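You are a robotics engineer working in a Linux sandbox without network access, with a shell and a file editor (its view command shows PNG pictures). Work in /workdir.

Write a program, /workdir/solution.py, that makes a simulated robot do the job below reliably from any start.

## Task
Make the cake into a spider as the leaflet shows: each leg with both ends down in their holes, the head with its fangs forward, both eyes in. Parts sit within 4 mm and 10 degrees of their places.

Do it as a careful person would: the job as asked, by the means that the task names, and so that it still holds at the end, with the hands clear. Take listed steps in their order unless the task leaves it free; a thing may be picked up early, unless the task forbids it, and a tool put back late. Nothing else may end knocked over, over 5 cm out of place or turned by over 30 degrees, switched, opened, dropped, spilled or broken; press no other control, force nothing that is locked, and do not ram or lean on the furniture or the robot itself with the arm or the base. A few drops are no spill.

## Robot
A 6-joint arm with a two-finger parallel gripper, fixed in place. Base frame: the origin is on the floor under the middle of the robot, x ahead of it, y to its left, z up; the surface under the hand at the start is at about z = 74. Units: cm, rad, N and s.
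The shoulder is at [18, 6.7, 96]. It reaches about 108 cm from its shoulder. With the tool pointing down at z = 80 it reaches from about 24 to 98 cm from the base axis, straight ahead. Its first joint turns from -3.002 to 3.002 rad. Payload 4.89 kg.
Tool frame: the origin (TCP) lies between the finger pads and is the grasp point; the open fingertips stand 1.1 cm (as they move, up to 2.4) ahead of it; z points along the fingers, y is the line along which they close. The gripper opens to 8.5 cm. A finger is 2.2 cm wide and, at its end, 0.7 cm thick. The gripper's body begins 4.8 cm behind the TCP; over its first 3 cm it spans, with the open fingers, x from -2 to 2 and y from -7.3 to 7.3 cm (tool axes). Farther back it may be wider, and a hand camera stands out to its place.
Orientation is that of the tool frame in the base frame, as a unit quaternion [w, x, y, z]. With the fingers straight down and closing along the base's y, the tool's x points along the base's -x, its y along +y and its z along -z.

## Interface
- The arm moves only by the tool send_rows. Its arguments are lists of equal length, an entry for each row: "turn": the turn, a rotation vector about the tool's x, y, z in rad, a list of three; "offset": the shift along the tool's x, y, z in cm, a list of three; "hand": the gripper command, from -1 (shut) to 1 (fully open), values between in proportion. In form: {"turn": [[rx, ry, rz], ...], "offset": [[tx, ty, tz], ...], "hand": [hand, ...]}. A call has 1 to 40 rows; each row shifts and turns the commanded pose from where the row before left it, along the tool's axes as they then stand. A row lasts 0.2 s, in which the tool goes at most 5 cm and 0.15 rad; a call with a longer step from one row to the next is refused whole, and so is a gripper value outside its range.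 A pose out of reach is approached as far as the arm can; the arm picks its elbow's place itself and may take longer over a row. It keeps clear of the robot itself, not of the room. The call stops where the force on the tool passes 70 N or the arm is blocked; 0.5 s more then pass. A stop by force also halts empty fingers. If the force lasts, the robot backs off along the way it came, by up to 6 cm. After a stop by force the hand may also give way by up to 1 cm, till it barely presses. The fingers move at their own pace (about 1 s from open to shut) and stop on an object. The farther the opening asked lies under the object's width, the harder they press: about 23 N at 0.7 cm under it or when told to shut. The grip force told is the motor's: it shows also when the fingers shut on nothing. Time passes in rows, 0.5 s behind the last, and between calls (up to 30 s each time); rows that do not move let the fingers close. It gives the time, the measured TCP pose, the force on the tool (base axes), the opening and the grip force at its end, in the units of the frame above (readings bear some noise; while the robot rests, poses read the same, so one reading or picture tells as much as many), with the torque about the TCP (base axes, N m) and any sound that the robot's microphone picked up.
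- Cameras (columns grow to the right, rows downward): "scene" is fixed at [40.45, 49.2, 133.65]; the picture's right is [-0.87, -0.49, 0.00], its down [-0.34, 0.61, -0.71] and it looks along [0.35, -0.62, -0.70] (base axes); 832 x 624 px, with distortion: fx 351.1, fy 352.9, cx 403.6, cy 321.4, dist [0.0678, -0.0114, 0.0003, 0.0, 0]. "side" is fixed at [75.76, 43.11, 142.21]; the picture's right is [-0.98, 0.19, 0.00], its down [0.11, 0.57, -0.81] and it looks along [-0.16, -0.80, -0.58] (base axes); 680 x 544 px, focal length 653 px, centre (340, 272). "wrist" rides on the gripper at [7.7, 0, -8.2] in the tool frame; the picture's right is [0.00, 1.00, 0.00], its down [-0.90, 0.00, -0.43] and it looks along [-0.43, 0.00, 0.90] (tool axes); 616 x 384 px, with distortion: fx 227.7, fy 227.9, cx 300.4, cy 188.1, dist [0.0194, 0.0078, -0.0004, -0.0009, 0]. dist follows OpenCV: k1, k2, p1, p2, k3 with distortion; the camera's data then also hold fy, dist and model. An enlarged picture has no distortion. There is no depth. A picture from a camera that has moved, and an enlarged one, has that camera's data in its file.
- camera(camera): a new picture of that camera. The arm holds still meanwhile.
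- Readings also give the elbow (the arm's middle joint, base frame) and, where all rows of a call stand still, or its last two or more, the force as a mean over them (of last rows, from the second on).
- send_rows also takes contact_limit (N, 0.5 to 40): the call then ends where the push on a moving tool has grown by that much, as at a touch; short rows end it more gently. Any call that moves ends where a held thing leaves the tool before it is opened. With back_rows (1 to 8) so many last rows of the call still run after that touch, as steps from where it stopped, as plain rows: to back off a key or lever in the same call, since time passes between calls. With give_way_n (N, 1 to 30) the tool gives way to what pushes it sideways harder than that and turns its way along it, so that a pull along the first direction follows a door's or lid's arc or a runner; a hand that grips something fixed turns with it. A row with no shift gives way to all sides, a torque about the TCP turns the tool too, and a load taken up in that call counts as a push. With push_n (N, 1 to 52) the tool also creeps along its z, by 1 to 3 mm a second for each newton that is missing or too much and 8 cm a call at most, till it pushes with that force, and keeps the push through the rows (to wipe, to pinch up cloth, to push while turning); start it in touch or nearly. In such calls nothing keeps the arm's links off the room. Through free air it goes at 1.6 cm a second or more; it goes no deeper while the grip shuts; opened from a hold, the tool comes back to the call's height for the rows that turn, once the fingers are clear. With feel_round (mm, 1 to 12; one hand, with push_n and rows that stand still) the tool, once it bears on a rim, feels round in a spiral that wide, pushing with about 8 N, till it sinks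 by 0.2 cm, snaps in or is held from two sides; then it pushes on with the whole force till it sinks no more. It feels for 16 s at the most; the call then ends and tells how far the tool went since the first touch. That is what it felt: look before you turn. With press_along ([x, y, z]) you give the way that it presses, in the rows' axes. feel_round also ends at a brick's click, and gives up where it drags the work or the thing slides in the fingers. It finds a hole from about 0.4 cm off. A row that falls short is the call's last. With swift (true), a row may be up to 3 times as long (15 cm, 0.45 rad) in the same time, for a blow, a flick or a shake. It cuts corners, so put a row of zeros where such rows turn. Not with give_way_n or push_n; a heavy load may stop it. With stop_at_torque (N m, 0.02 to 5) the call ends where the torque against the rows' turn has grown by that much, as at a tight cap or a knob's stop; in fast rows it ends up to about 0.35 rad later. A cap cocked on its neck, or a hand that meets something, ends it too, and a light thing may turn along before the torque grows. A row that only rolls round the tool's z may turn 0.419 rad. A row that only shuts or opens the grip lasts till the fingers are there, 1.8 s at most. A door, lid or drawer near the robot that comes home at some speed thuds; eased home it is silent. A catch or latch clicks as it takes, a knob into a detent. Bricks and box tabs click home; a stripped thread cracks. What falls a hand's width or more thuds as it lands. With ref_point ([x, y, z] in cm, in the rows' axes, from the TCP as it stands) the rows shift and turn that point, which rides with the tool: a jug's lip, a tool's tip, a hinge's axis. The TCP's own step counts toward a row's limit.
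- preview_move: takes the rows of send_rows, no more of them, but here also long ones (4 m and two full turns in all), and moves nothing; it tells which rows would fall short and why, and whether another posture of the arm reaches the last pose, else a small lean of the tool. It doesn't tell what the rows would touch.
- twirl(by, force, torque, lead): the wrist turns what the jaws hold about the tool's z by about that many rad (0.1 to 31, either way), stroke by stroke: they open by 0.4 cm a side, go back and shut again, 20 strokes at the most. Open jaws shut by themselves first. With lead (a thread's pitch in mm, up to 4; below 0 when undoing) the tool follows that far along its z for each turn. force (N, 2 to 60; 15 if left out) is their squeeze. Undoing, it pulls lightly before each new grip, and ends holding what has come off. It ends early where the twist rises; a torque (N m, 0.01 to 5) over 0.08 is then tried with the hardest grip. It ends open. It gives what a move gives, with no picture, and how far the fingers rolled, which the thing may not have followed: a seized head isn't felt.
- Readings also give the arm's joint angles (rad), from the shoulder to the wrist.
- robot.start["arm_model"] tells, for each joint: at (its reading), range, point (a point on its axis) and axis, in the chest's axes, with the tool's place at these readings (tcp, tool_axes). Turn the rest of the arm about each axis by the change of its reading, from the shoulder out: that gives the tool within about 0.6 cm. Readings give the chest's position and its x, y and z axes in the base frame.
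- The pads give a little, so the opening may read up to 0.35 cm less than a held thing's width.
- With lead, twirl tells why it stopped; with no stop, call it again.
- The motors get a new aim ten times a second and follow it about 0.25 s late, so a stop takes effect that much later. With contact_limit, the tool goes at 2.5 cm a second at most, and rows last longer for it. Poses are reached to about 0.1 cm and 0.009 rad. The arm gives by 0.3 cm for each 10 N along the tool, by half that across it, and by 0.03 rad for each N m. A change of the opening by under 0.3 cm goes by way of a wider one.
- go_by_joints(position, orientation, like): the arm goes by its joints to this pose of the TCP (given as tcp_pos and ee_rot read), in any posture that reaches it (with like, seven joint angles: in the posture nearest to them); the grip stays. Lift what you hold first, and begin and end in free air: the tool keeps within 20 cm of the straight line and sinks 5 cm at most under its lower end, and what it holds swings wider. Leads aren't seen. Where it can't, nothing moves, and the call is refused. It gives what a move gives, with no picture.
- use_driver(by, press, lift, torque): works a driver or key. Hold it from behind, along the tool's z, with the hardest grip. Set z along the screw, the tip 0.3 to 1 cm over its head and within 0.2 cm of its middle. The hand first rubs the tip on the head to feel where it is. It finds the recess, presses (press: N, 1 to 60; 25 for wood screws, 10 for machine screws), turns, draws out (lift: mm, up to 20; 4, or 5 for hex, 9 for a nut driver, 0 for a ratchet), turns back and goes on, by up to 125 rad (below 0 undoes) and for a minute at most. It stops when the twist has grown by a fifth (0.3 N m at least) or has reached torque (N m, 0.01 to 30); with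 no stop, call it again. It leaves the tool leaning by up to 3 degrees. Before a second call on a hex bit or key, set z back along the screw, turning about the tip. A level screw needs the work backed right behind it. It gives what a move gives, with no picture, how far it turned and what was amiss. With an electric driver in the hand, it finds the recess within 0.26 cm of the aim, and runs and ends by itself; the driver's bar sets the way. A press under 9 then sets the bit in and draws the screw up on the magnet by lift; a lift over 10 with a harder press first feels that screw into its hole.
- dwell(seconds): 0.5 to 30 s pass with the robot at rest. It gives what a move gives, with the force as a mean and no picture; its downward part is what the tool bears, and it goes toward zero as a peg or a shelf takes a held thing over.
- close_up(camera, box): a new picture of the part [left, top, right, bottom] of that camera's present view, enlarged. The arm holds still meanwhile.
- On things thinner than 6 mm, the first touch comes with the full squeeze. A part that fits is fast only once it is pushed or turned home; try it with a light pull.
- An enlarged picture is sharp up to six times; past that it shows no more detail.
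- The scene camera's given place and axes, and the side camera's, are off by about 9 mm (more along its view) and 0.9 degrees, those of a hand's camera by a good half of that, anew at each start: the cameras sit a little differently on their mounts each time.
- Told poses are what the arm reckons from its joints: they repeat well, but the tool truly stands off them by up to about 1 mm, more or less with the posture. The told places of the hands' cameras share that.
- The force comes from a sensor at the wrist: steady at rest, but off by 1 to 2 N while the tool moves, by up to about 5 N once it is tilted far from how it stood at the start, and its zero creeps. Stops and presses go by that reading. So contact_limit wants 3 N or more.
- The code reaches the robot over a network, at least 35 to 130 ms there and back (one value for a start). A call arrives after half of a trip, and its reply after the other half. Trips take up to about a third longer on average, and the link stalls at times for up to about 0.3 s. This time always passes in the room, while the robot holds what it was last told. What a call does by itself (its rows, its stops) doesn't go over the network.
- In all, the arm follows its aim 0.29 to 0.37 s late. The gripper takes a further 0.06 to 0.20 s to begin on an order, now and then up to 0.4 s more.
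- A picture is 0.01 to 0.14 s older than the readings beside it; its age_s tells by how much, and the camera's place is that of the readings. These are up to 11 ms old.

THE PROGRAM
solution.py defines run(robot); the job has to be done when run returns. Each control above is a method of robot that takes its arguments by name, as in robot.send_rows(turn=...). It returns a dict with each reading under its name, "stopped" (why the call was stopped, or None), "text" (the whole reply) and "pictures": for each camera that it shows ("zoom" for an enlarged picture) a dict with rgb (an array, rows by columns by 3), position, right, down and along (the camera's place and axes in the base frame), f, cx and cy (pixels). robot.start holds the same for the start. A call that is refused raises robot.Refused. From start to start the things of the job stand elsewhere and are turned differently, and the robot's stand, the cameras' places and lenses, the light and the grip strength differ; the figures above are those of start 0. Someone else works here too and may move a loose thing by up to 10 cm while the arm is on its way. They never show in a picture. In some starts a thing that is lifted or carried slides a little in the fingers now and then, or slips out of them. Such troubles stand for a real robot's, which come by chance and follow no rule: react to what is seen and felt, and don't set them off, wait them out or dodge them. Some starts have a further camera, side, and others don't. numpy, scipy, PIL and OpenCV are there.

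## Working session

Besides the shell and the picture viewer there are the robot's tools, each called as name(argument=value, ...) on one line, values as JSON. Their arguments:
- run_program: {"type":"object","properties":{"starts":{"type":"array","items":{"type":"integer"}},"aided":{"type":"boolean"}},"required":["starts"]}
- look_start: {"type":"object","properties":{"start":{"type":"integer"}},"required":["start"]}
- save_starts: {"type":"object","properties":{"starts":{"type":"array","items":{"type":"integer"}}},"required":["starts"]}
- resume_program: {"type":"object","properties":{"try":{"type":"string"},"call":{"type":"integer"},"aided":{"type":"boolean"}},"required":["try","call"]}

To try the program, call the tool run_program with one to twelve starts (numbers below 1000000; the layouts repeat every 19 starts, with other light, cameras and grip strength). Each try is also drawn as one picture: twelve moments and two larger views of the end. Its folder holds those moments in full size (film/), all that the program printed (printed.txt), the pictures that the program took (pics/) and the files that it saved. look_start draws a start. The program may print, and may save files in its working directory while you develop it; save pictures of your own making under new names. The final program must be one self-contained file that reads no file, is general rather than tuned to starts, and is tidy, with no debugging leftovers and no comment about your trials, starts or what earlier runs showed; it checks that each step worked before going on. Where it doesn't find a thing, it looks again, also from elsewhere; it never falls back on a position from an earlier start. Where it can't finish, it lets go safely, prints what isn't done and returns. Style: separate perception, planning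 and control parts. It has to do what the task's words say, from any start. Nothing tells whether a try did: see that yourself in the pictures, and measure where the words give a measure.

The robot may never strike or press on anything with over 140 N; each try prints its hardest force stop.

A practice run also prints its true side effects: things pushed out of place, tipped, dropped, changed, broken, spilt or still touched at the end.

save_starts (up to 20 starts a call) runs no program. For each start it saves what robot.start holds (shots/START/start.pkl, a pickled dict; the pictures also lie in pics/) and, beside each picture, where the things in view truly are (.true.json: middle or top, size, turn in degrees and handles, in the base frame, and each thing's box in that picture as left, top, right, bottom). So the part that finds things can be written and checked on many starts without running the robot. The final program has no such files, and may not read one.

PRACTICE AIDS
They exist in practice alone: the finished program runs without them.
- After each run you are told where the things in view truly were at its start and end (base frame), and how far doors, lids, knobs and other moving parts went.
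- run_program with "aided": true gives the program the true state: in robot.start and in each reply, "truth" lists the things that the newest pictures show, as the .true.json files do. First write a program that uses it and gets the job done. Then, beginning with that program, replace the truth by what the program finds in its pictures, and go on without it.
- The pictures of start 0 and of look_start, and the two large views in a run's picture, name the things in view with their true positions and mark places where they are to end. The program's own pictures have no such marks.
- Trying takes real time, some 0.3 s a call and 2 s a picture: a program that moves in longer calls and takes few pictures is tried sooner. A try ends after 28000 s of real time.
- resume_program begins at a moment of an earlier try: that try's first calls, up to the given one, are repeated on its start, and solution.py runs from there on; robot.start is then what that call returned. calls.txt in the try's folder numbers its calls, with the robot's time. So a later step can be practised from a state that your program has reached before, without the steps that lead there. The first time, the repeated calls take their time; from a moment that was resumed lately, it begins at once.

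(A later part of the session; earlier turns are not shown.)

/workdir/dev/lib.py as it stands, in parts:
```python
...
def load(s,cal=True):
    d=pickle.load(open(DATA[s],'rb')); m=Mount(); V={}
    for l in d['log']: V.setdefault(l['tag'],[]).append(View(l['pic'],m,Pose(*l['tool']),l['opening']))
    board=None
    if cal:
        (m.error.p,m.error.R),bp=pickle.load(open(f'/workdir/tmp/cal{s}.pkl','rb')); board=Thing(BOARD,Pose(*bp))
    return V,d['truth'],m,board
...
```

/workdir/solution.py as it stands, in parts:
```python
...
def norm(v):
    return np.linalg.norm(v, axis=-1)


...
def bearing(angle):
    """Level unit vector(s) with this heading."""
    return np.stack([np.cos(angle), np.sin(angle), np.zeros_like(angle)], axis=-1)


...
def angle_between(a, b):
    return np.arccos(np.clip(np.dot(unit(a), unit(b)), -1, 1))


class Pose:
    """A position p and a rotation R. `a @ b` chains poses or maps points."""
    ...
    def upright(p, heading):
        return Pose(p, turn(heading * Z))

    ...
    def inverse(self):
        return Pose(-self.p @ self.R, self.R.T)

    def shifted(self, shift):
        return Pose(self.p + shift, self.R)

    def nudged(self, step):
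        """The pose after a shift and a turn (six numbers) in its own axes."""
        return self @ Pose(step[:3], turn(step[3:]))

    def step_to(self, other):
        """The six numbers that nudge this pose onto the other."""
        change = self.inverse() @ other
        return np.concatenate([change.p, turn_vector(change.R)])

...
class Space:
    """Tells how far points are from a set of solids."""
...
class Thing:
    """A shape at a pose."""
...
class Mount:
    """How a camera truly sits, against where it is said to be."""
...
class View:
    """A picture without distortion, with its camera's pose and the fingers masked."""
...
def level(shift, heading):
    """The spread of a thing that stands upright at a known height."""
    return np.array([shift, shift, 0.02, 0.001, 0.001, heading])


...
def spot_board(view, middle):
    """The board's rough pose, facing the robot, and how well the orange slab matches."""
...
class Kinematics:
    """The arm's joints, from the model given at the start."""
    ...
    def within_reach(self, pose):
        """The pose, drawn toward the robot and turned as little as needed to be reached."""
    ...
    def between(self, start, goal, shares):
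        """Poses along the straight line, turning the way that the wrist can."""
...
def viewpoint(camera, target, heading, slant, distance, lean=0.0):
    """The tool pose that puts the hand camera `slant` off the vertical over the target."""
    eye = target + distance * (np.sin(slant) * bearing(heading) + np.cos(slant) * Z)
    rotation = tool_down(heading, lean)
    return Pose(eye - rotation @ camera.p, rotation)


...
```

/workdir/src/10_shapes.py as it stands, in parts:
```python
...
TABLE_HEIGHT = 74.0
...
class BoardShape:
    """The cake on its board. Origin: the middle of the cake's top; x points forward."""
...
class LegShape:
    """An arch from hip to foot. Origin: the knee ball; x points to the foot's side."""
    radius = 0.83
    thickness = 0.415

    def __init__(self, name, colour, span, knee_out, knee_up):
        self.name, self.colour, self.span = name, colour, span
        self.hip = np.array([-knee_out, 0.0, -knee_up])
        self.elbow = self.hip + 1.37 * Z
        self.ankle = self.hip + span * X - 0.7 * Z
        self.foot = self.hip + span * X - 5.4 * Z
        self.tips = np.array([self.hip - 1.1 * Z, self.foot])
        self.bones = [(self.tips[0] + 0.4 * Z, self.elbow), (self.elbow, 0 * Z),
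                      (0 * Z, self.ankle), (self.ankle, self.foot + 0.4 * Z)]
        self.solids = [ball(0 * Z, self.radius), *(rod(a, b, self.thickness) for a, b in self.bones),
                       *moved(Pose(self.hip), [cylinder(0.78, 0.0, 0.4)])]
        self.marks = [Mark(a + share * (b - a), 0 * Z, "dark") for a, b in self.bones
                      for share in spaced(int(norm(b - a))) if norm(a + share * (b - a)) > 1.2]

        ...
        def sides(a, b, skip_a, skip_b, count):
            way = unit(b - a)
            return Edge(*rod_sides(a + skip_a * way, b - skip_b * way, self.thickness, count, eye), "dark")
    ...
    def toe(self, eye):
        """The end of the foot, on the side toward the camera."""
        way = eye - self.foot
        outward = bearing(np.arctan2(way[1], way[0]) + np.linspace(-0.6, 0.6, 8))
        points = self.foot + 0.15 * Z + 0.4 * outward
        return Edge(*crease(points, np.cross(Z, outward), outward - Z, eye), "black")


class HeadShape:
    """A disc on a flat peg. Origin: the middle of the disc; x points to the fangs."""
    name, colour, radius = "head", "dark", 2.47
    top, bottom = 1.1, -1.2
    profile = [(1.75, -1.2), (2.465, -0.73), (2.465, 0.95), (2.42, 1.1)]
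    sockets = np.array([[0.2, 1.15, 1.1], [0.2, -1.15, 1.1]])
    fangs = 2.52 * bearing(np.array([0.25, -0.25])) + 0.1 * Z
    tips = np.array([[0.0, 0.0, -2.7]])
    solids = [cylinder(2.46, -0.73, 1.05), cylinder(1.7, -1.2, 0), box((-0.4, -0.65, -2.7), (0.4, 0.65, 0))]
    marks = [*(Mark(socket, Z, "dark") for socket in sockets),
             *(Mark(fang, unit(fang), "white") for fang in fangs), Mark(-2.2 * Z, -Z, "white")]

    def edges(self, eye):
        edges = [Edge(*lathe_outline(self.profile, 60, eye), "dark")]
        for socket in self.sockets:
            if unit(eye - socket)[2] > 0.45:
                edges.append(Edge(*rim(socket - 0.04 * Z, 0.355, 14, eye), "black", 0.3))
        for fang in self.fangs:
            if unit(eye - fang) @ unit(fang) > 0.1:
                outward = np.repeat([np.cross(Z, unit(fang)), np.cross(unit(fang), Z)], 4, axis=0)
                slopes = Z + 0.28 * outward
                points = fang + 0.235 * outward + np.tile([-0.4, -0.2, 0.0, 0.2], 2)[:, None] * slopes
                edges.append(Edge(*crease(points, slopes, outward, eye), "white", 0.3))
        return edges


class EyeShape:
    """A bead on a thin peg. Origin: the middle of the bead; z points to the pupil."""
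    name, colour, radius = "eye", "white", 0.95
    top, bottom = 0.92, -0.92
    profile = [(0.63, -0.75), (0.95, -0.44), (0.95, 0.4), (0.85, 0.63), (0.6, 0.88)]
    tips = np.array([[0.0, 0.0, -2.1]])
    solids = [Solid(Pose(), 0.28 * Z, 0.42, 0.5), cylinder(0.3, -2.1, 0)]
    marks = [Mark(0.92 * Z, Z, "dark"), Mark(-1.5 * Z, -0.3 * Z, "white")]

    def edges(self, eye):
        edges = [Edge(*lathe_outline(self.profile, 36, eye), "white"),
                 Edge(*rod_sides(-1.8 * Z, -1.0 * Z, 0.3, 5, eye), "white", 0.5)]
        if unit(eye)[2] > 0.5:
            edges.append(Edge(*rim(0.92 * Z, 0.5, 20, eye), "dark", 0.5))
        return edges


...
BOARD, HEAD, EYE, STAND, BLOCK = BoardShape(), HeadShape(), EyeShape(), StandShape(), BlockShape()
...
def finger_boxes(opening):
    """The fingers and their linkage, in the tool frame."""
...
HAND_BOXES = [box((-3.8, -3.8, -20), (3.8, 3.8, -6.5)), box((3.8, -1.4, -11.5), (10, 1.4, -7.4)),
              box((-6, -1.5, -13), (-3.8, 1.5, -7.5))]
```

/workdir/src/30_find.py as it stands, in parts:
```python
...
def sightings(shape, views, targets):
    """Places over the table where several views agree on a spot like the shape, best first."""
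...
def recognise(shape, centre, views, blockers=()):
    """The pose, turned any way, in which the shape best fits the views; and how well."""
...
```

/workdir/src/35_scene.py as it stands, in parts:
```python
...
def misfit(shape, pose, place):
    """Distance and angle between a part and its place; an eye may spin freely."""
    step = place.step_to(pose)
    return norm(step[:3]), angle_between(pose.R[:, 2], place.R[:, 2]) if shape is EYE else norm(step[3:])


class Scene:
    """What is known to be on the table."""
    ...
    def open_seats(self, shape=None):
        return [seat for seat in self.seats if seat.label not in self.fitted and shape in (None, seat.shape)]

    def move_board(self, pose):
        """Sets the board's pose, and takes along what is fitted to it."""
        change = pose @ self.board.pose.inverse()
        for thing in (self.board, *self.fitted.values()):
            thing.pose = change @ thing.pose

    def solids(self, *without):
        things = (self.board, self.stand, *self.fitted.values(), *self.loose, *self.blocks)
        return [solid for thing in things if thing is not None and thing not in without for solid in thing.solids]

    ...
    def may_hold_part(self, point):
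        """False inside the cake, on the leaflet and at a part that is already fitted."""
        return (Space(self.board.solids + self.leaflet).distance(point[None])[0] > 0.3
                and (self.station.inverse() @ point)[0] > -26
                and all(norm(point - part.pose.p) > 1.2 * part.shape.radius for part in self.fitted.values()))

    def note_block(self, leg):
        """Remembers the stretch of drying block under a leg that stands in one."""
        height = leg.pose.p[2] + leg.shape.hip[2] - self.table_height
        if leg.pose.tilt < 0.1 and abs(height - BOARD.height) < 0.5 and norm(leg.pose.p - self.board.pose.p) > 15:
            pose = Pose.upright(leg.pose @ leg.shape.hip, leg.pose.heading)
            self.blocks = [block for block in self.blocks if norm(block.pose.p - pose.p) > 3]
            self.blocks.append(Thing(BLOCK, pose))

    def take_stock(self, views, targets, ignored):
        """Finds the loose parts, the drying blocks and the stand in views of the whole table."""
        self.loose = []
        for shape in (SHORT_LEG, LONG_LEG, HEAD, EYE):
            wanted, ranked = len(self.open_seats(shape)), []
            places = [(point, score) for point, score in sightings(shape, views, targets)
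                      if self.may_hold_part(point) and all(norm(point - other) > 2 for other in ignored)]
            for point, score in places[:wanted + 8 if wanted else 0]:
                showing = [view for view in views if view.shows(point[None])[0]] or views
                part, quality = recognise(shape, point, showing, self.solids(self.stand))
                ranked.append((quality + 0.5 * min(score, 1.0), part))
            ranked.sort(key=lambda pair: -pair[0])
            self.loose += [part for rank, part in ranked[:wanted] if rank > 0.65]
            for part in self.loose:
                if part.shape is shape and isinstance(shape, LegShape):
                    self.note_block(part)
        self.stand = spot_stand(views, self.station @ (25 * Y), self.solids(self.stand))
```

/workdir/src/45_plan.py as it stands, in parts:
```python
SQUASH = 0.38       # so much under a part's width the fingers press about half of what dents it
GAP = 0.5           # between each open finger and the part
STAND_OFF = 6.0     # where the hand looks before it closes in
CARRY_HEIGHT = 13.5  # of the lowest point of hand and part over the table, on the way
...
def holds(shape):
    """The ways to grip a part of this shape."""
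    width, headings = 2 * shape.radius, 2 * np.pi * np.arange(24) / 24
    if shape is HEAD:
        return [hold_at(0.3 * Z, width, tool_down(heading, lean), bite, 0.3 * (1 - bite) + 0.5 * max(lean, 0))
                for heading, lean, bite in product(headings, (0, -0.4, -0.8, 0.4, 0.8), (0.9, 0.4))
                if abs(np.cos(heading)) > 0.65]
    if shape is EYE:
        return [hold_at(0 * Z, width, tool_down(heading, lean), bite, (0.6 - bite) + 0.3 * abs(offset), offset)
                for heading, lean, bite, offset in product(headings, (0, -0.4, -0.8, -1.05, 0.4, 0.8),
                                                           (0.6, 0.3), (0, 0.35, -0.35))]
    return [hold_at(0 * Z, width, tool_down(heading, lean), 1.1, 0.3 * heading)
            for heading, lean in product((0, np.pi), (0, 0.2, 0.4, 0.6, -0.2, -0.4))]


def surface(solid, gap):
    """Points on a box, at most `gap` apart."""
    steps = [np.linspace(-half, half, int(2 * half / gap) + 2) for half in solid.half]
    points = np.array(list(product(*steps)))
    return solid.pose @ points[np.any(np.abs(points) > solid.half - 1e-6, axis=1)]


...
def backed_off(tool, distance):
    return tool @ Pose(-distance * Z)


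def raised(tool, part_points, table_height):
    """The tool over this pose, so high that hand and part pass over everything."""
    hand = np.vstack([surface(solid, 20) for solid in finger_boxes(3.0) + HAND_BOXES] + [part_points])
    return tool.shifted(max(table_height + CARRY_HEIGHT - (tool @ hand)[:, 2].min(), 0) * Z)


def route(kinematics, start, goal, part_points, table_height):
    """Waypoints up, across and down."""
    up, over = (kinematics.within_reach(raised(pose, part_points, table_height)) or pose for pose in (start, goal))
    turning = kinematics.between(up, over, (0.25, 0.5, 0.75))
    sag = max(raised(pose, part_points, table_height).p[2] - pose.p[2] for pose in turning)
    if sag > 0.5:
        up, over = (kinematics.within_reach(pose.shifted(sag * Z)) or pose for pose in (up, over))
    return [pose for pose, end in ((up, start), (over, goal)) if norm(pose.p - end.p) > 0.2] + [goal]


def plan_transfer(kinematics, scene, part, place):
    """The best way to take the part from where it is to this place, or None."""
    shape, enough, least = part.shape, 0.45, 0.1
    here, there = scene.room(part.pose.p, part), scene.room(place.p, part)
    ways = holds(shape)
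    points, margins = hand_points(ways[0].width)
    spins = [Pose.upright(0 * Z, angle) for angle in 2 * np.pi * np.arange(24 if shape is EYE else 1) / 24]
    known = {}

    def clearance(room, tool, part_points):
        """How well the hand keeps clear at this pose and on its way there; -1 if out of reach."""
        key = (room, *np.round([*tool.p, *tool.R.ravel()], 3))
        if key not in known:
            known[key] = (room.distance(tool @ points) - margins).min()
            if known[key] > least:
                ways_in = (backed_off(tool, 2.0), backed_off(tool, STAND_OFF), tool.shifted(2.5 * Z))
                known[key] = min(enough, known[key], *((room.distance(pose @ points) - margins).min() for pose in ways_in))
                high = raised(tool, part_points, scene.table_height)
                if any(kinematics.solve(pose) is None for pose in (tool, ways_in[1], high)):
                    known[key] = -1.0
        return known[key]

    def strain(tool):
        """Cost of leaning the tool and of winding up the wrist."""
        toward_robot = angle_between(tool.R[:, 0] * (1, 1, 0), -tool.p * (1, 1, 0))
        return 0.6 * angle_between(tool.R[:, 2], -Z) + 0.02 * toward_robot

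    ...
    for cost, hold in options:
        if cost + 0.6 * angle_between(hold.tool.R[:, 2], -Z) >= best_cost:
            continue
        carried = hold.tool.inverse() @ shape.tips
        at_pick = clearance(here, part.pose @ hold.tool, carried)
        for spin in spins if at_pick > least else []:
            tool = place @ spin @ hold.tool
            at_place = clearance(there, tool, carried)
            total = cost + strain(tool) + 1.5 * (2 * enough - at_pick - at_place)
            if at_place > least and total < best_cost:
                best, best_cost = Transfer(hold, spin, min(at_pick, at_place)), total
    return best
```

```bash
cd /workdir && python - <<'EOF'
import re
def sub(path,old,new,count=1):
    s=open(path).read(); assert s.count(old)>=1,(path,old); open(path,'w').write(s.replace(old,new,count))
# shapes: standing height, depth of the pegs
sub('src/10_shapes.py','''    radius = 0.83
    thickness = 0.415
''','''    radius = 0.83
    thickness = 0.415
    peg = 1.1
''')
sub('src/10_shapes.py','''        self.name, self.colour, self.span = name, colour, span
''','''        self.name, self.colour, self.span = name, colour, span
        self.standing = BoardShape.height + knee_up
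''')
sub('src/10_shapes.py','self.hip - 1.1 * Z, self.foot','self.hip - self.peg * Z, self.foot')
sub('src/10_shapes.py','''    top, bottom = 1.1, -1.2
''','''    bottom, peg, standing = -1.2, 1.5, 2.7
''')
sub('src/10_shapes.py','''    top, bottom = 0.92, -0.92
''','''    bottom, peg, standing = -0.92, 1.2, 2.12
''')
sub('src/10_shapes.py','np.linspace(-0.6, 0.6, 8))','np.linspace(-0.7, 0.7, 14))')
# scene
sub('src/35_scene.py','''    def note_block(self, leg):
        """Remembers the stretch of drying block under a leg that stands in one."""
        height = leg.pose.p[2] + leg.shape.hip[2] - self.table_height
        if leg.pose.tilt < 0.1 and abs(height - BOARD.height) < 0.5 and norm(leg.pose.p - self.board.pose.p) > 15:
            pose = Pose.upright(leg.pose @ leg.shape.hip, leg.pose.heading)
            self.blocks = [block for block in self.blocks if norm(block.pose.p - pose.p) > 3]
            self.blocks.append(Thing(BLOCK, pose))
''','''    def stands(self, part):
        """Whether the part is upright: a leg in a pair of holes, another part on the table."""
        return part.pose.tilt < 0.09 and abs(part.pose.p[2] - self.table_height - part.shape.standing) < 0.35

    def floats(self, part):
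        """Whether nothing could be holding the part up."""
        ends = part.pose @ np.vstack([0 * Z, part.shape.tips])
        return (ends[:, 2].min() > self.table_height + STAND.height + part.shape.radius
                and Space(self.solids(part)).distance(ends).min() > part.shape.radius + 0.5)

    def set_straight(self, part):
        """Takes the noise out of a standing part's pose, and notes the drying block under a leg."""
        if self.stands(part):
            height = self.table_height + part.shape.standing
            part.pose = Pose.upright(np.append(part.pose.p[:2], height), part.pose.heading)
            if isinstance(part.shape, LegShape) and norm(part.pose.p - self.board.pose.p) > 15:
                pose = part.pose @ Pose(part.shape.hip)
                self.blocks = [block for block in self.blocks if norm(block.pose.p - pose.p) > 3]
                self.blocks.append(Thing(BLOCK, pose))
''')
sub('src/35_scene.py','''                ranked.append((quality + 0.5 * min(score, 1.0), part))
            ranked.sort(key=lambda pair: -pair[0])
            self.loose += [part for rank, part in ranked[:wanted] if rank > 0.65]
            for part in self.loose:
                if part.shape is shape and isinstance(shape, LegShape):
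                    self.note_block(part)
''','''                ranked.append((quality + 0.5 * min(score, 1.0) - 0.5 * self.floats(part), part))
            for rank, part in sorted(ranked, key=lambda pair: -pair[0])[:wanted]:
                if rank > 0.65:
                    self.set_straight(part)
                    self.loose.append(part)
''')
# plan
sub('src/45_plan.py','''product(headings, (0, -0.4, -0.8, -1.05, 0.4, 0.8),
                                                           (0.6, 0.3), (0, 0.35, -0.35))]''','''product(headings, (0, -0.4, -0.8, -1.05, -1.3, 0.4, 0.8),
                                                           (0.6, 0.35), (0, 0.35, -0.35))]''')
sub('src/45_plan.py','''def raised(tool, part_points, table_height):''','''def raised(tool, part_points):''')
sub('src/45_plan.py','max(table_height + CARRY_HEIGHT','max(TABLE_HEIGHT + CARRY_HEIGHT')
s=open('src/45_plan.py').read()
s=s.replace('part_points, table_height)','part_points)').replace('part_points, scene.table_height)','part_points)')
s=s.replace('''    spins = [Pose.upright(0 * Z, angle) for angle in 2 * np.pi * np.arange(24 if shape is EYE else 1) / 24]
''','''    spins = [Pose()]
    if shape is EYE:
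        spins = [Pose.upright(drop * Z, angle) for drop in (0, 0.45) for angle in 2 * np.pi * np.arange(24) / 24]
''')
s=s.replace('total = cost + strain(tool) + 1.5','total = cost + strain(tool) + 2 * spin.p[2] + 1.5')
open('src/45_plan.py','w').write(s)
EOF
cat > src/60_control.py <<'EOF'


# =============================================================================
# Control: the arm, the fingers and the hand camera
# =============================================================================

class Trouble(Exception):
    """A step did not work out."""


class Arm:
    """Moves the tool and the fingers, and keeps the latest readings."""
    WIDEST = 8.52
    REST = [np.zeros(6)] * 2

    def __init__(self, robot):
        self.robot = robot
        self.kinematics = Kinematics(robot.start)
        self.asked = self.WIDEST
        self.load = np.zeros((0, 3))    # the ends of a held part, in the tool frame
        self.read(robot.start)

    def read(self, reply):
        w, x, y, z = reply["ee_rot"]
        self.tool = Pose(reply["tcp_pos"], Rotation.from_quat([x, y, z, w]).as_matrix())
        self.opening, self.squeeze = reply["opening"], reply["finger_force"]
        self.stopped = reply["stopped"]

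    @property
    def feels_part(self):
        return self.squeeze > 1.2

    def send(self, steps, **options):
        """Sends rows of six numbers; False if the robot stopped before their end."""
        hand = float(np.clip(2 * self.asked / self.WIDEST - 1, -1, 1))
        for first in range(0, len(steps), 40):
            rows = np.array(steps[first:first + 40], float)
            self.read(self.robot.send_rows(offset=rows[:, :3].tolist(), turn=rows[:, 3:].tolist(),
                                           hand=[hand] * len(rows), **options))
            if self.stopped:
                return False
        return True

    def rows(self, start, goal, stride):
        """Rows that ease in and out along the straight line."""
        fine = [start, *self.kinematics.between(start, goal, np.arange(1, 9) / 8)]
        steps = np.array([a.step_to(b) for a, b in zip(fine, fine[1:])])
        count = int(12 * max(norm(steps[:, :3]).max() / stride, norm(steps[:, 3:]).max() / 0.14)) + 1
        shares = np.arange(1, count + 1) / count
        poses = [start, *self.kinematics.between(start, goal, shares ** 2 * (3 - 2 * shares))]
        return [a.step_to(b) for a, b in zip(poses, poses[1:])]

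    def move(self, *goals, stride=4.5):
        """Goes through the poses, in free air, and comes to rest."""
        steps = [step for start, goal in zip((self.tool, *goals), goals)
                 for step in self.rows(start, goal, stride)]
        if not self.send(steps + self.REST):
            raise Trouble(f"the arm was stopped ({self.stopped})")
        if norm(self.tool.p - goals[-1].p) > 2:
            raise Trouble("the arm fell short")

    def travel(self, goal):
        """Goes to the pose over everything on the table."""
        self.move(*route(self.kinematics, self.tool, goal, self.load))

    def creep(self, goal, stride, limit):
        """Goes slowly toward the pose till it pushes with `limit`; gives the distance left."""
        step = self.tool.step_to(goal)
        count = int(max(norm(step[:3]) / stride, norm(step[3:]) / 0.04)) + 1
        poses = [self.tool.nudged(step * index / count) for index in range(count + 1)]
        self.send([a.step_to(b) for a, b in zip(poses, poses[1:])] + self.REST, contact_limit=limit)
        return norm(self.tool.p - goal.p)

    def set_opening(self, opening):
        if abs(opening - self.asked) > 0.01:
            self.asked = opening
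            self.send(self.REST)


class HandCamera:
    """Takes enlarged pictures with the camera on the gripper."""

    def __init__(self, robot, arm):
        self.robot, self.arm = robot, arm
        self.mount = Mount()
        self.first = View(robot.start["pictures"]["wrist"], self.mount, arm.tool, arm.opening)
        self.place = arm.tool.inverse() @ self.first.told

    def look(self, target, radius):
        """A view of what lies within `radius` of the target."""
        lens = self.first
        seen = (self.arm.tool @ self.place).inverse() @ target
        depth = max(seen[2], 1.0)
        share = np.clip(2 * radius * lens.focal[1] / depth / lens.size[1] * norm(seen) / depth, 1 / 6, 1)
        middle = seen[:2] / depth * lens.focal + lens.centre
        corner = np.clip(middle - share * lens.size / 2, 0, (1 - share) * lens.size)
        frame = [int(edge) for edge in (*corner, *(corner + share * lens.size))]
        picture = self.robot.close_up(camera="wrist", box=frame)["pictures"]["zoom"]
        return View(picture, self.mount, self.arm.tool, self.arm.opening)
EOF
cat > src/65_lookout.py <<'EOF'


# =============================================================================
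# Control: looking about
# =============================================================================

class Lookout:
    """Takes the hand camera to where it can see, and keeps the scene up to date."""
    # Heading from the board's forward, slant, distance and lean of the views of the board.
    BOARD_VIEWS = ((1.57, 0.35, 24, 0), (2.36, 0.17, 23, 0), (0.52, 0.79, 27, 0.44),
                   (-1.57, 0.35, 24, 0), (-0.79, 0.79, 27, 0.44))
    # Forward and left of the cake: where the camera looks down from to see the whole table.
    STATIONS = ((12, -38), (12, -20), (8, 0), (12, 20), (12, 42), (-6, 42), (-4, 24))

    def __init__(self, robot, arm):
        self.robot, self.arm = robot, arm
        self.camera = HandCamera(robot, arm)
        self.scene = None
        self.surveys = 0
        self.false_leads = []

    def go_to_see(self, target, heading, slant, distance, lean=0.0):
        tool = viewpoint(self.camera.place, target, heading, slant, distance, lean)
        if self.scene is not None:
            tool = clear_of_leaflet(self.scene, tool)
        tool = self.arm.kinematics.within_reach(raised(tool, self.arm.load))
        if tool is not None:
            self.arm.travel(tool)

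    def find_board(self, rough):
        """The board, looked for from above round this pose and from the sides of it."""
        for shift in (0, 15, -15, 30, -30):
            middle = rough @ (shift * Y)
            self.go_to_see(middle, rough.heading, 0.17, 33)
            view = self.camera.look(middle - 4 * Z, 26)
            board = Thing(BOARD, spot_board(view, middle)[0])
            if fit(board, [view], level(2, 0.1), (1.5, 0.8, 0.5, 0.3)) > 0.4:
                return board, view
        raise Trouble("the cake is not to be seen")

    def see_board(self, board, stances):
        views = []
        for heading, slant, distance, lean in stances:
            self.go_to_see(board.pose.p, board.pose.heading + heading, slant, distance, lean)
            views.append(self.camera.look(board.pose.p - 4 * Z, 12))
        return views

    def begin(self):
        """Finds the board, and by it how the hand camera truly sits."""
        fixed = [View(picture, Mount()) for name, picture in self.robot.start["pictures"].items() if name != "wrist"]
        ahead = self.arm.tool.p + 20 * X
        guesses = sorted((spot_board(view, ahead) for view in (self.camera.first, *fixed)), key=lambda pair: -pair[1])
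        for rough, _ in guesses:
            board, view = self.find_board(rough)
            views = [view, *self.see_board(board, self.BOARD_VIEWS)]
            if fit(board, views, [1, 1, 0.1, 0.001, 0.001, 0.1], (1, 0.5, 0.3, 0.2, 0.15),
                   mount_spread=[0.5, 0.5, 1, 0.01, 0.01, 0.01]) > 0.7:
                self.scene = Scene(board)
                return self.scene
            self.camera.mount.error = Pose()
        raise Trouble("the cake is not clearly seen")

    def refind_board(self):
        """Finds the board anew, with all that is on it."""
        board, view = self.find_board(self.scene.board.pose)
        board.pose.p[2] = self.scene.board.pose.p[2]
        self.scene.move_board(board.pose)
        views = [view, *self.see_board(board, self.BOARD_VIEWS[::3])]
        fit(board, views, level(0.5, 0.03), (0.6, 0.3, 0.2, 0.15), self.scene.solids(self.scene.board))
        self.scene.move_board(board.pose)

    def survey(self):
        """Looks over the whole table for the loose parts, each time from other places."""
        station, views, targets = self.scene.station, [], []
        aside = 5 * bearing(2.4 * self.surveys) * (self.surveys > 0)
        self.surveys += 1
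        for forward, left in self.STATIONS:
            spot = station @ (np.array([forward, left, BOARD.height]) + aside)
            self.go_to_see(spot, station.heading, 0.0, 31)
            view = self.camera.look(spot - station.R @ (12, 0, 4), 21)
            ray = view.ray(view.size / 2)
            views.append(view)
            targets.append(view.pose.p + ray * (TABLE_HEIGHT + 4 - view.pose.p[2]) / ray[2])
        self.scene.take_stock(views, targets, self.false_leads)

    def inspect(self, part):
        """Measures a loose part from three sides."""
        shape, centre, views = part.shape, part.pose.p, []
        radius = 11 if isinstance(shape, LegShape) else 7
        for heading in (0, 1.9, -1.9):
            self.go_to_see(centre, self.scene.station.heading + heading, 0.38, 27)
            views.append(self.camera.look(centre, radius))
        near = [point for point, _ in sightings(shape, views, [centre] * 3)
                if norm(point - centre) < radius and self.scene.may_hold_part(point)]
        blockers = self.scene.solids(part, self.scene.stand)
        found = [recognise(shape, point, views, blockers) for point in near[:3] or [centre]]
        seen, quality = max(found, key=lambda pair: pair[1] - 0.03 * norm(pair[0].pose.p - centre))
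        if quality < 0.65:
            self.false_leads.append(centre)
            raise Trouble(f"no {shape.name} where it was seen")
        part.pose = seen.pose
        self.scene.set_straight(part)

    def confirm(self, part):
        """A last look at a part from the hand's way in."""
        seen = Thing(part.shape, part.pose)
        view = self.camera.look(*frame_round(part))
        blockers = self.scene.solids(part, self.scene.stand)
        if fit(seen, [view], [0.3, 0.3, 0.03, 0.01, 0.01, 0.03], (0.5, 0.3, 0.2, 0.12), blockers) < 0.55:
            raise Trouble(f"the {part.shape.name} is no longer where it was")
        part.pose = seen.pose

    def review(self):
        """Checks all fitted parts from three sides; those that sit badly count as open again."""
        scene = self.scene
        views = self.see_board(scene.board, ((1.3, 0.5, 24, 0), (0, 0.6, 24, 0), (-1.3, 0.5, 24, 0)))
        board = Thing(BOARD, scene.board.pose)
        if fit(board, views, level(0.3, 0.02), (0.5, 0.3, 0.2, 0.15), scene.solids(scene.board)) < 0.5:
            self.refind_board()
            raise Trouble("the cake has been moved")
        scene.move_board(board.pose)
        for seat in scene.seats:
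            part = scene.fitted.get(seat.label)
            if part is not None:
                quality = fit(part, views, [0.3] * 3 + [0.1] * 3, (0.5, 0.3, 0.2, 0.15), scene.solids(part))
                if quality < 0.5 or not scene.sits(seat, part):
                    scene.unfit(seat)
EOF
cat > src/70_job.py <<'EOF'


# =============================================================================
# Control: taking a part and setting it in
# =============================================================================

class Fitter:
    """Handles one part at a time."""
    HIGH = 5.0      # over its place, where a part is first held and the holes are in view
    LOW = 0.6       # between a peg and its hole at the last look
    TOUCH = 3.0     # the push at which a move near the cake ends

    def __init__(self, arm, lookout):
        self.arm, self.lookout, self.scene = arm, lookout, lookout.scene
        self.part = None
        self.held = None    # the part's pose in the tool frame

    def pick(self, part, hold):
        arm = self.arm
        arm.set_opening(hold.width + 2 * GAP)
        arm.travel(backed_off(part.pose @ hold.tool, STAND_OFF))
        self.lookout.confirm(part)
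        goal = part.pose @ hold.tool
        if arm.creep(backed_off(goal, 2.0), 0.5, 4) > 0.4 or arm.creep(goal, 0.3, 4) > 0.3:
            raise Trouble(f"something is in the way to the {part.shape.name}")
        arm.set_opening(hold.width + 0.4)
        arm.set_opening(hold.width - SQUASH)
        if not arm.feels_part:
            raise Trouble(f"the fingers missed the {part.shape.name}")
        self.scene.loose.remove(part)
        self.part = part
        held = arm.tool.inverse() @ part.pose
        self.note_hold(held.shifted(-held.p[1] * Y))
        across = held.R[1]
        part.squash = np.eye(3) - (1 - (arm.opening - 0.05) / hold.width) * np.outer(across, across)
        arm.move(arm.tool.shifted(2.5 * Z), stride=0.6)

    def note_hold(self, held):
        self.held = held
        self.arm.load = held @ self.part.shape.tips

    def tool_for(self, place, height):
        return place.shifted(height * Z) @ self.held.inverse()

    def watch_part(self, view):
        """Measures how the part sits in the fingers."""
        part = self.part
        if not self.arm.feels_part:
            raise Trouble(f"the {part.shape.name} slipped out of the fingers")
        part.pose = self.arm.tool @ self.held
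        if fit_in_hand(part, view, self.arm.tool, self.scene.solids()) < 0.5:
            raise Trouble(f"the {part.shape.name} is not seen in the fingers")
        self.note_hold(self.arm.tool.inverse() @ part.pose)

    def watch_place(self, view, seat, carrier):
        """Measures the holes' place against the part; False if they are not where they were."""
        blockers = self.scene.solids(self.scene.carrier(seat)) + self.part.solids
        heading = 0.004 if carrier.shape is BOARD else 0.03
        return fit(carrier, [view], level(0.15, heading), (0.3, 0.2, 0.15, 0.1), blockers) > 0.45

    def hover(self, seat, spin):
        """Brings the part over its holes; gives its place as the hand camera sees it."""
        for _ in range(3):
            carrier = Thing(self.scene.carrier(seat).shape, self.scene.carrier(seat).pose)
            self.arm.travel(self.tool_for(carrier.pose @ seat.pose @ spin, self.HIGH))
            view = self.look(seat)
            self.watch_part(view)
            if self.watch_place(view, seat, carrier):
                return carrier
            self.lookout.refind_board()
        raise Trouble(f"the place of the {seat.label} is not seen")

    def look(self, seat):
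        self.part.pose = self.arm.tool @ self.held
        return self.lookout.camera.look(*frame_round(self.part, self.scene.place(seat)))

    def set_in(self, seat, spin):
        """Lowers the held part into its holes."""
        arm, shape = self.arm, seat.shape
        carrier = self.hover(seat, spin)
        over = shape.peg - spin.p[2]
        for attempt in range(7):
            place = carrier.pose @ seat.pose @ spin
            arm.creep(self.tool_for(place, over + self.LOW), 0.5, 4)
            view = self.look(seat)
            self.watch_part(view)
            self.watch_place(view, seat, carrier)
            aside = 0.15 * bearing(2.4 * attempt) * (attempt > 1)
            place = (carrier.pose @ seat.pose @ spin).shifted(aside)
            arm.creep(self.tool_for(place, over + 0.25), 0.2, 4)
            goal = self.tool_for(place, -0.08)
            if arm.creep(goal, 0.2, self.TOUCH) > 0.3:
                arm.creep(goal, 0.1, self.TOUCH)
            self.watch_part(self.look(seat))
            distance, angle = misfit(shape, self.part.pose, place)
            if distance < 0.35 and angle < 0.12:
                return
            arm.move(arm.tool.shifted((over + self.LOW) * Z), stride=0.6)
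        raise Trouble(f"the {seat.label} does not go in")

    def let_go(self):
        """Opens the fingers and draws the hand back."""
        arm = self.arm
        if self.part is not None:
            arm.set_opening(2 * (self.part.shape.radius + GAP))
            self.part.squash = np.eye(3)
        self.part, arm.load = None, arm.load[:0]
        arm.move(backed_off(arm.tool, 2.0), backed_off(arm.tool, STAND_OFF), stride=2.0)

    def transfer(self, part, seat, plan):
        self.pick(part, plan.hold)
        self.set_in(seat, plan.spin)
        self.let_go()
        part.pose = self.scene.place(seat) @ Pose(R=plan.spin.R)
        self.scene.fitted[seat.label] = part


# =============================================================================
# The job
# =============================================================================

class Job:
    TRIES = 5       # for each part

    def __init__(self, robot):
        self.arm = Arm(robot)
        self.lookout = Lookout(robot, self.arm)
        self.scene = self.lookout.begin()
        self.fitter = Fitter(self.arm, self.lookout)
        self.failures = {seat.label: 0 for seat in self.scene.seats}

    def next_seat(self):
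        """The first open seat of the leaflet that is still worth a try."""
        for seat in self.scene.open_seats():
            if self.failures[seat.label] < self.TRIES and seat.carrier in ("board", *self.scene.fitted):
                return seat
        return None

    def fill(self, seat):
        scene = self.scene
        parts = [part for part in scene.loose if part.shape is seat.shape]
        parts.sort(key=lambda part: (part.pose.tilt < 0.8, norm(part.pose.p - scene.place(seat).p)))
        for part in parts:
            if not (isinstance(part.shape, LegShape) and scene.stands(part)):
                self.lookout.inspect(part)
            plan = plan_transfer(self.arm.kinematics, scene, part, scene.place(seat))
            if plan is not None:
                return self.fitter.transfer(part, seat, plan)
        raise Trouble(f"no {seat.shape.name} to take")

    def work(self):
        stock_known = False
        while (seat := self.next_seat()) is not None:
            try:
                if not stock_known:
                    self.lookout.survey()
                self.fill(seat)
                stock_known = True
                if not self.scene.open_seats(seat.shape):
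                    count = len(self.scene.fitted)
                    self.lookout.review()
                    if len(self.scene.fitted) < count:
                        raise Trouble("a part does not sit in its place")
            except Trouble as trouble:
                print(f"{seat.label}: {trouble}")
                self.failures[seat.label] += 1
                stock_known = False
                self.fitter.let_go()


def run(robot):
    job = Job(robot)
    job.work()
    undone = [seat.label for seat in job.scene.open_seats()]
    print("Not done: " + ", ".join(undone) if undone else "The spider is complete.")
EOF
cat >> src/30_find.py <<'EOF'


def frame_round(part, place=None):
    """Middle and radius of a picture that shows the part, and its place too."""
    ends = np.vstack([0 * Z, part.shape.tips])
    points = part.pose @ ends if place is None else np.vstack([part.pose @ ends, place @ part.shape.tips])
    middle = (points.min(axis=0) + points.max(axis=0)) / 2
    return middle, max(norm(points - middle).max(), part.shape.radius) + 1.5


def fit_in_hand(part, view, tool, blockers):
    """Fits a held part; it may have slid between the pads and turned about the line through them."""
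    expected = part.pose
    quality = fit(part, [view], [0.15, 0.15, 0.05, 0.03, 0.03, 0.03], (0.4, 0.3, 0.2, 0.12), blockers)
    return quality
EOF
python - <<'EOF'
def sub(path,old,new,count=1):
    s=open(path).read(); assert s.count(old)>=1,(path,old); open(path,'w').write(s.replace(old,new,count))
sub('/workdir/src/35_scene.py','''    def move_board(self, pose):''','''    def sits(self, seat, part):
        distance, angle = misfit(seat.shape, part.pose, self.place(seat))
        return distance < 0.35 and angle < 0.15

    def unfit(self, seat):
        """Counts the seat as open again, and the seats on its part too."""
        for other in self.seats:
            if seat.label in (other.label, other.carrier):
                self.fitted.pop(other.label, None)

    def move_board(self, pose):''')
sub('/workdir/src/45_plan.py','''def route(''','''def clear_of_leaflet(scene, tool):
    """The pose, brought forward till the hand is well off the leaflet."""
    hand = np.vstack([surface(solid, 4.0) for solid in finger_boxes(8.5) + HAND_BOXES])
    while Space(scene.leaflet).distance(tool @ hand).min() < 2.0:
        tool = tool.shifted(scene.station.R[:, 0])
    return tool


def route(''')
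EOF
cat > dev/trace.py <<'EOF'

# ---- dev tracing
import pickle, time, sys
LOG=dict(views=[],fits=[],sends=[]); TR={'truth':[],'t':0}
_look=HandCamera.look
def look(self,target,radius):
    rb=self.robot
    class R:
        def close_up(s,**k):
            r=rb.close_up(**k); TR['truth']=r.get('truth',[]); TR['pic']={k:v for k,v in r['pictures']['zoom'].items() if k!='rgb'}; return r
    self.robot=R()
    try: v=_look(self,target,radius)
    finally: self.robot=rb
    v.index=len(LOG['views']); v.truth=TR['truth']
    LOG['views'].append(dict(pic=TR['pic'],tool=(self.arm.tool.p,self.arm.tool.R),opening=self.arm.opening,truth=TR['truth'],call=len(LOG['sends'])+len(LOG['views'])+1,who=sys._getframe(1).f_code.co_name))
    return v
HandCamera.look=look
_fit=fit
def fit(thing,views,spread,reaches,blockers=(),mount_spread=None):
    p0=thing.pose; q=_fit(thing,views,spread,reaches,blockers,mount_spread); who=sys._getframe(1).f_code.co_name
    if who not in('recognise',):
        m=views[0].mount.error
        LOG['fits'].append(dict(who=who,shape=thing.shape.name,views=[getattr(v,'index',-1) for v in views],prior=(p0.p,p0.R),pose=(thing.pose.p,thing.pose.R),squash=thing.squash,q=q,spread=spread,reaches=reaches,mount=(m.p,m.R),blockers=[(b.pose.p,b.pose.R,b.half,b.radius,b.fillet) for b in blockers]))
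        d=p0.step_to(thing.pose)
        NOTE(f"  fit {who} {thing.shape.name} v{getattr(views[0],'index',-1)} q={q:.2f} d={np.round(d[:3],2)} r={np.round(np.degrees(d[3:]),1)}")
    return q
LINES=[]
def NOTE(s): LINES.append(s)
_send=Arm.send
def send(self,steps,**o):
    rb=self.robot
    class R:
        def send_rows(s,**k):
            r=rb.send_rows(**k); TR['t']=r['t']; TR['f']=r['ft_force']; LOG['sends'].append(dict(t=r['t'],tcp=r['tcp_pos'],f=r['ft_force'],stopped=r['stopped'],opening=r['opening'],squeeze=r['finger_force'],text=r['text'] if 'sound' in r['text'] or 'heard' in r['text'] else ''))
            if r['stopped']: NOTE(f"  STOP call {len(LOG['sends'])+len(LOG['views'])} {r['stopped'][:90]} f={r['ft_force']} sq={r['finger_force']}")
            if r.get('sound'): NOTE(f"  SOUND {r['sound']}")
            return r
    self.robot=R()
    try: return _send(self,steps,**o)
    finally: self.robot=rb
Arm.send=send
def wrap(cls,name,fmt):
    f=getattr(cls,name)
    def g(self,*a,**k):
        r=f(self,*a,**k); NOTE(fmt(self,r,*a,**k)); return r
    setattr(cls,name,g)
wrap(Arm,'creep',lambda s,r,goal,*a:f"  creep{a} left={np.round(s.tool.p-goal.p,2)} rot={np.degrees(norm(s.tool.step_to(goal)[3:])):.1f} f={TR['f']} sq={s.squeeze}")
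wrap(Arm,'set_opening',lambda s,r,o:f"  opening {o:.2f} -> {s.opening} sq={s.squeeze} f={TR.get('f')}")
wrap(Lookout,'survey',lambda s,r:"survey: "+'; '.join(f"{p.shape.name} {np.round(p.pose.p,1)} t{np.degrees(p.pose.tilt):.0f}" for p in s.scene.loose)+f" stand={s.scene.stand is not None}")
wrap(Lookout,'inspect',lambda s,r,p:f"inspect: {p.shape.name} {np.round(p.pose.p,2)} t{np.degrees(p.pose.tilt):.0f}")
_tr=Fitter.transfer
def transfer(self,part,seat,plan):
    NOTE(f"== {seat.label} t={TR['t']} call={len(LOG['sends'])+len(LOG['views'])} from {np.round(part.pose.p,1)} lean={np.degrees(angle_between(plan.hold.tool.R[:,2],-Z)):.0f} clear={plan.clearance:.2f} drop={plan.spin.p[2]}")
    return _tr(self,part,seat,plan)
Fitter.transfer=transfer
_print=print
def print(*a): NOTE('PRINT '+' '.join(map(str,a))); _print(*a)
_run=run
def run(robot):
    np.set_printoptions(suppress=True,linewidth=200)
    try: _run(robot)
    finally:
        NOTE(f"end t={TR['t']} cpu={time.process_time():.0f}")
        open('trace.txt','w').write('\n'.join(LINES)+'\n'); pickle.dump(LOG,open('log.pkl','wb'))
EOF
cat > build.sh <<'EOF'
#!/bin/sh
cd /workdir; cat src/*.py "$@" > solution.py; python -m py_compile solution.py && wc -l solution.py
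EOF
chmod +x build.sh; ./build.sh dev/trace.py; python dev/t_plan.py 2>&1 | sed -n '1p;8p;12p'; df -h /workdir | tail -1
```

```text
1476 solution.py
0 11 8 True 4.9s 0/0:0.45c0.0 0/0:0.41c0.0 0/0:0.45c0.0 0/0:0.41c0.0 0/0:0.45c0.0 0/0:0.45c0.0 0/0:0.45c0.0 0/0:0.45c0.0 30/23h315:0.13c0.4 0/0h15:0.37c0.0(1.3s) 0/0h90:0.37c0.0(0.8s)
11 11 8 True 4.2s 0/0:0.45c0.0 0/0:0.41c0.0 0/0:0.45c0.0 0/0:0.41c0.0 0/0:0.45c0.0 0/0:0.45c0.0 0/0:0.45c0.0 0/0:0.45c0.0 1/0h315:0.45c0.0 NONE 0/0h90:0.37c0.0(0.7s)
17 11 8 True 4.9s 0/0:0.45c0.0 11/11:0.39c0.0 0/0:0.45c0.0 0/0:0.41c0.0 0/0:0.45c0.0 0/0:0.45c0.0 0/0:0.45c0.0 0/0:0.45c0.0 32/23h225:0.27c0.2 0/0h15:0.37c0.0(1.6s) 0/0h90:0.37c0.0(0.9s)
/dev/vda        252G  2.0G   80G   3% /
```

run_program(starts=[1,2], aided=true)

```text
start 1: the program ran to its end; ended at 566 s after 271 calls; force stops 0; side effects: none; picture: runs/009_start1/film.png
truly, at the start (base frame, cm): long chocolate leg middle [88.4, -5.4, 80.2], turned 128.0 degrees; short chocolate leg middle [85.2, -9.0, 79.6], turned 128.0 degrees; long chocolate leg middle [80.9, -11.3, 80.2], turned 128.0 degrees; short chocolate leg middle [77.6, -14.9, 79.6], turned 128.0 degrees; long chocolate leg middle [49.8, -55.6, 80.2], turned 138.0 degrees; short chocolate leg middle [47.2, -59.7, 79.6], turned 138.0 degrees; long chocolate leg middle [43.4, -62.7, 80.2], turned 138.0 degrees; short chocolate leg middle [40.8, -66.8, 79.6], turned 138.0 degrees; chocolate spider head middle [24.7, -49.9, 75.9], turned 23.0 degrees; sugar eye middle [33.2, -40.5, 75.5], turned -90.0 degrees; sugar eye middle [37.1, -75.8, 75.5], turned -53.0 degrees; cake board middle [61.0, -36.9, 78.4], turned -135.0 degrees; topper stand middle [33.3, -50.2, 75.1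], turned -135.0 degrees
truly, at the end (base frame, cm): long chocolate leg middle [62.0, -27.4, 80.2], turned 77.0 degrees; short chocolate leg middle [65.4, -30.0, 79.6], turned 49.0 degrees; long chocolate leg middle [68.9, -37.1, 80.2], turned -7.0 degrees; short chocolate leg middle [67.6, -33.2, 79.6], turned 21.0 degrees; long chocolate leg middle [61.2, -44.8, 80.2], turned -83.0 degrees; short chocolate leg middle [57.3, -43.5, 79.6], turned -111.0 degrees; long chocolate leg middle [51.5, -38.0, 80.2], turned -167.0 degrees; short chocolate leg middle [54.1, -41.3, 79.6], turned -139.0 degrees; chocolate spider head middle [57.6, -33.5, 81.8], turned -135.0 degrees; sugar eye middle [33.2, -40.5, 75.5], turned -90.0 degrees; sugar eye middle [37.1, -75.8, 75.5], turned -53.0 degrees; drying block middle [44.6, -60.6, 77.1], turned -132.0 degrees; leaflet middle [77.2, -54.1, 87.3], turned -133.0 degrees; topper stand middle [33.3, -50.2, 75.1], turned -135.0 degrees; cake board middle [61.0, -36.9, 78.4], turned -135.0 degrees
head: the arm was stopped (stopped in row 3: the held thing left the tool; the commanded pose is now the measured one)
head: no head where it was seen
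head: the head slipped out of the fingers
head: no head to take
head: no head to take
Not done: head, left eye, right eye

start 2: the program ran to its end; ended at 1461 s after 715 calls; force stops 0; side effects: sp leg5 broken; picture: runs/009_start2/film.png
truly, at the start (base frame, cm): long chocolate leg middle [84.8, 6.4, 80.2], turned 147.0 degrees; short chocolate leg middle [82.9, 1.9, 79.6], turned 147.0 degrees; long chocolate leg middle [79.6, -1.6, 80.2], turned 147.0 degrees; short chocolate leg middle [77.6, -6.1, 79.6], turned 147.0 degrees; long chocolate leg middle [46.0, -39.2, 80.2], turned 139.0 degrees; short chocolate leg middle [43.4, -43.3, 79.6], turned 139.0 degrees; long chocolate leg middle [39.7, -46.4, 80.2], turned 139.0 degrees; short chocolate leg middle [37.1, -50.6, 79.6], turned 139.0 degrees; chocolate spider head middle [37.2, -63.2, 75.9], turned 49.0 degrees; sugar eye middle [49.6, -50.5, 75.5], turned 143.0 degrees; sugar eye middle [26.7, -35.0, 75.5], turned 123.0 degrees; drying block middle [80.5, 0.6, 77.1], turned -123.0 degrees; cake board middle [61.0, -22.7, 78.4], turned -135.0 degrees; marker cap middle [88.9, 19.0, 74.5], turned 25.0 degrees
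truly, at the end (base frame, cm): long chocolate leg middle [54.6, -9.0, 75.5], turned -33.0 degrees; short chocolate leg middle [67.6, -19.0, 79.6], turned 21.0 degrees; long chocolate leg middle [68.9, -23.0, 80.2], turned -7.0 degrees; short chocolate leg middle [54.0, -27.1, 79.6], turned -139.0 degrees; long chocolate leg middle [61.2, -30.6, 80.2], turned -83.0 degrees; short chocolate leg middle [51.3, -59.2, 74.5], turned -59.0 degrees; long chocolate leg middle [51.5, -23.9, 80.2], turned -167.0 degrees; short chocolate leg middle [57.2, -29.4, 79.6], turned -111.0 degrees; chocolate spider head middle [57.2, -19.1, 80.6], turned -134.0 degrees; sugar eye middle [45.9, -55.0, 75.0], turned 140.0 degrees; sugar eye middle [56.3, -19.8, 82.8], turned 165.0 degrees; drying block middle [40.9, -44.3, 77.1], turned -131.0 degrees; topper stand middle [33.2, -36.0, 75.1], turned -135.0 degrees; leaflet middle [80.1, -36.3, 87.3], turned -135.0 degrees; cake board middle [61.0, -22.7, 78.4], turned -135.0 degrees
rear left short leg: the arm was stopped (stopped in row 8: the held thing left the tool; the commanded pose is now the measured one)
rear left short leg: the short leg is no longer where it was
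rear left short leg: the fingers missed the short leg
rear right short leg: no short leg to take
front right short leg: no short leg to take
front right short leg: no short leg to take
front right short leg: no short leg to take
front right short leg: no short leg to take
front right short leg: no short leg to take
front right long leg: the long leg is not seen in the fingers
front right long leg: the long leg is not seen in the fingers
front right long leg: no long leg to take
front right long leg: no long leg to take
front right long leg: no long leg to take
left eye: no eye where it was seen
right eye: no eye to take
right eye: no eye to take
right eye: no eye to take
right eye: no eye to take
right eye: no eye to take
Not done: front right short leg, front right long leg, right eye
```

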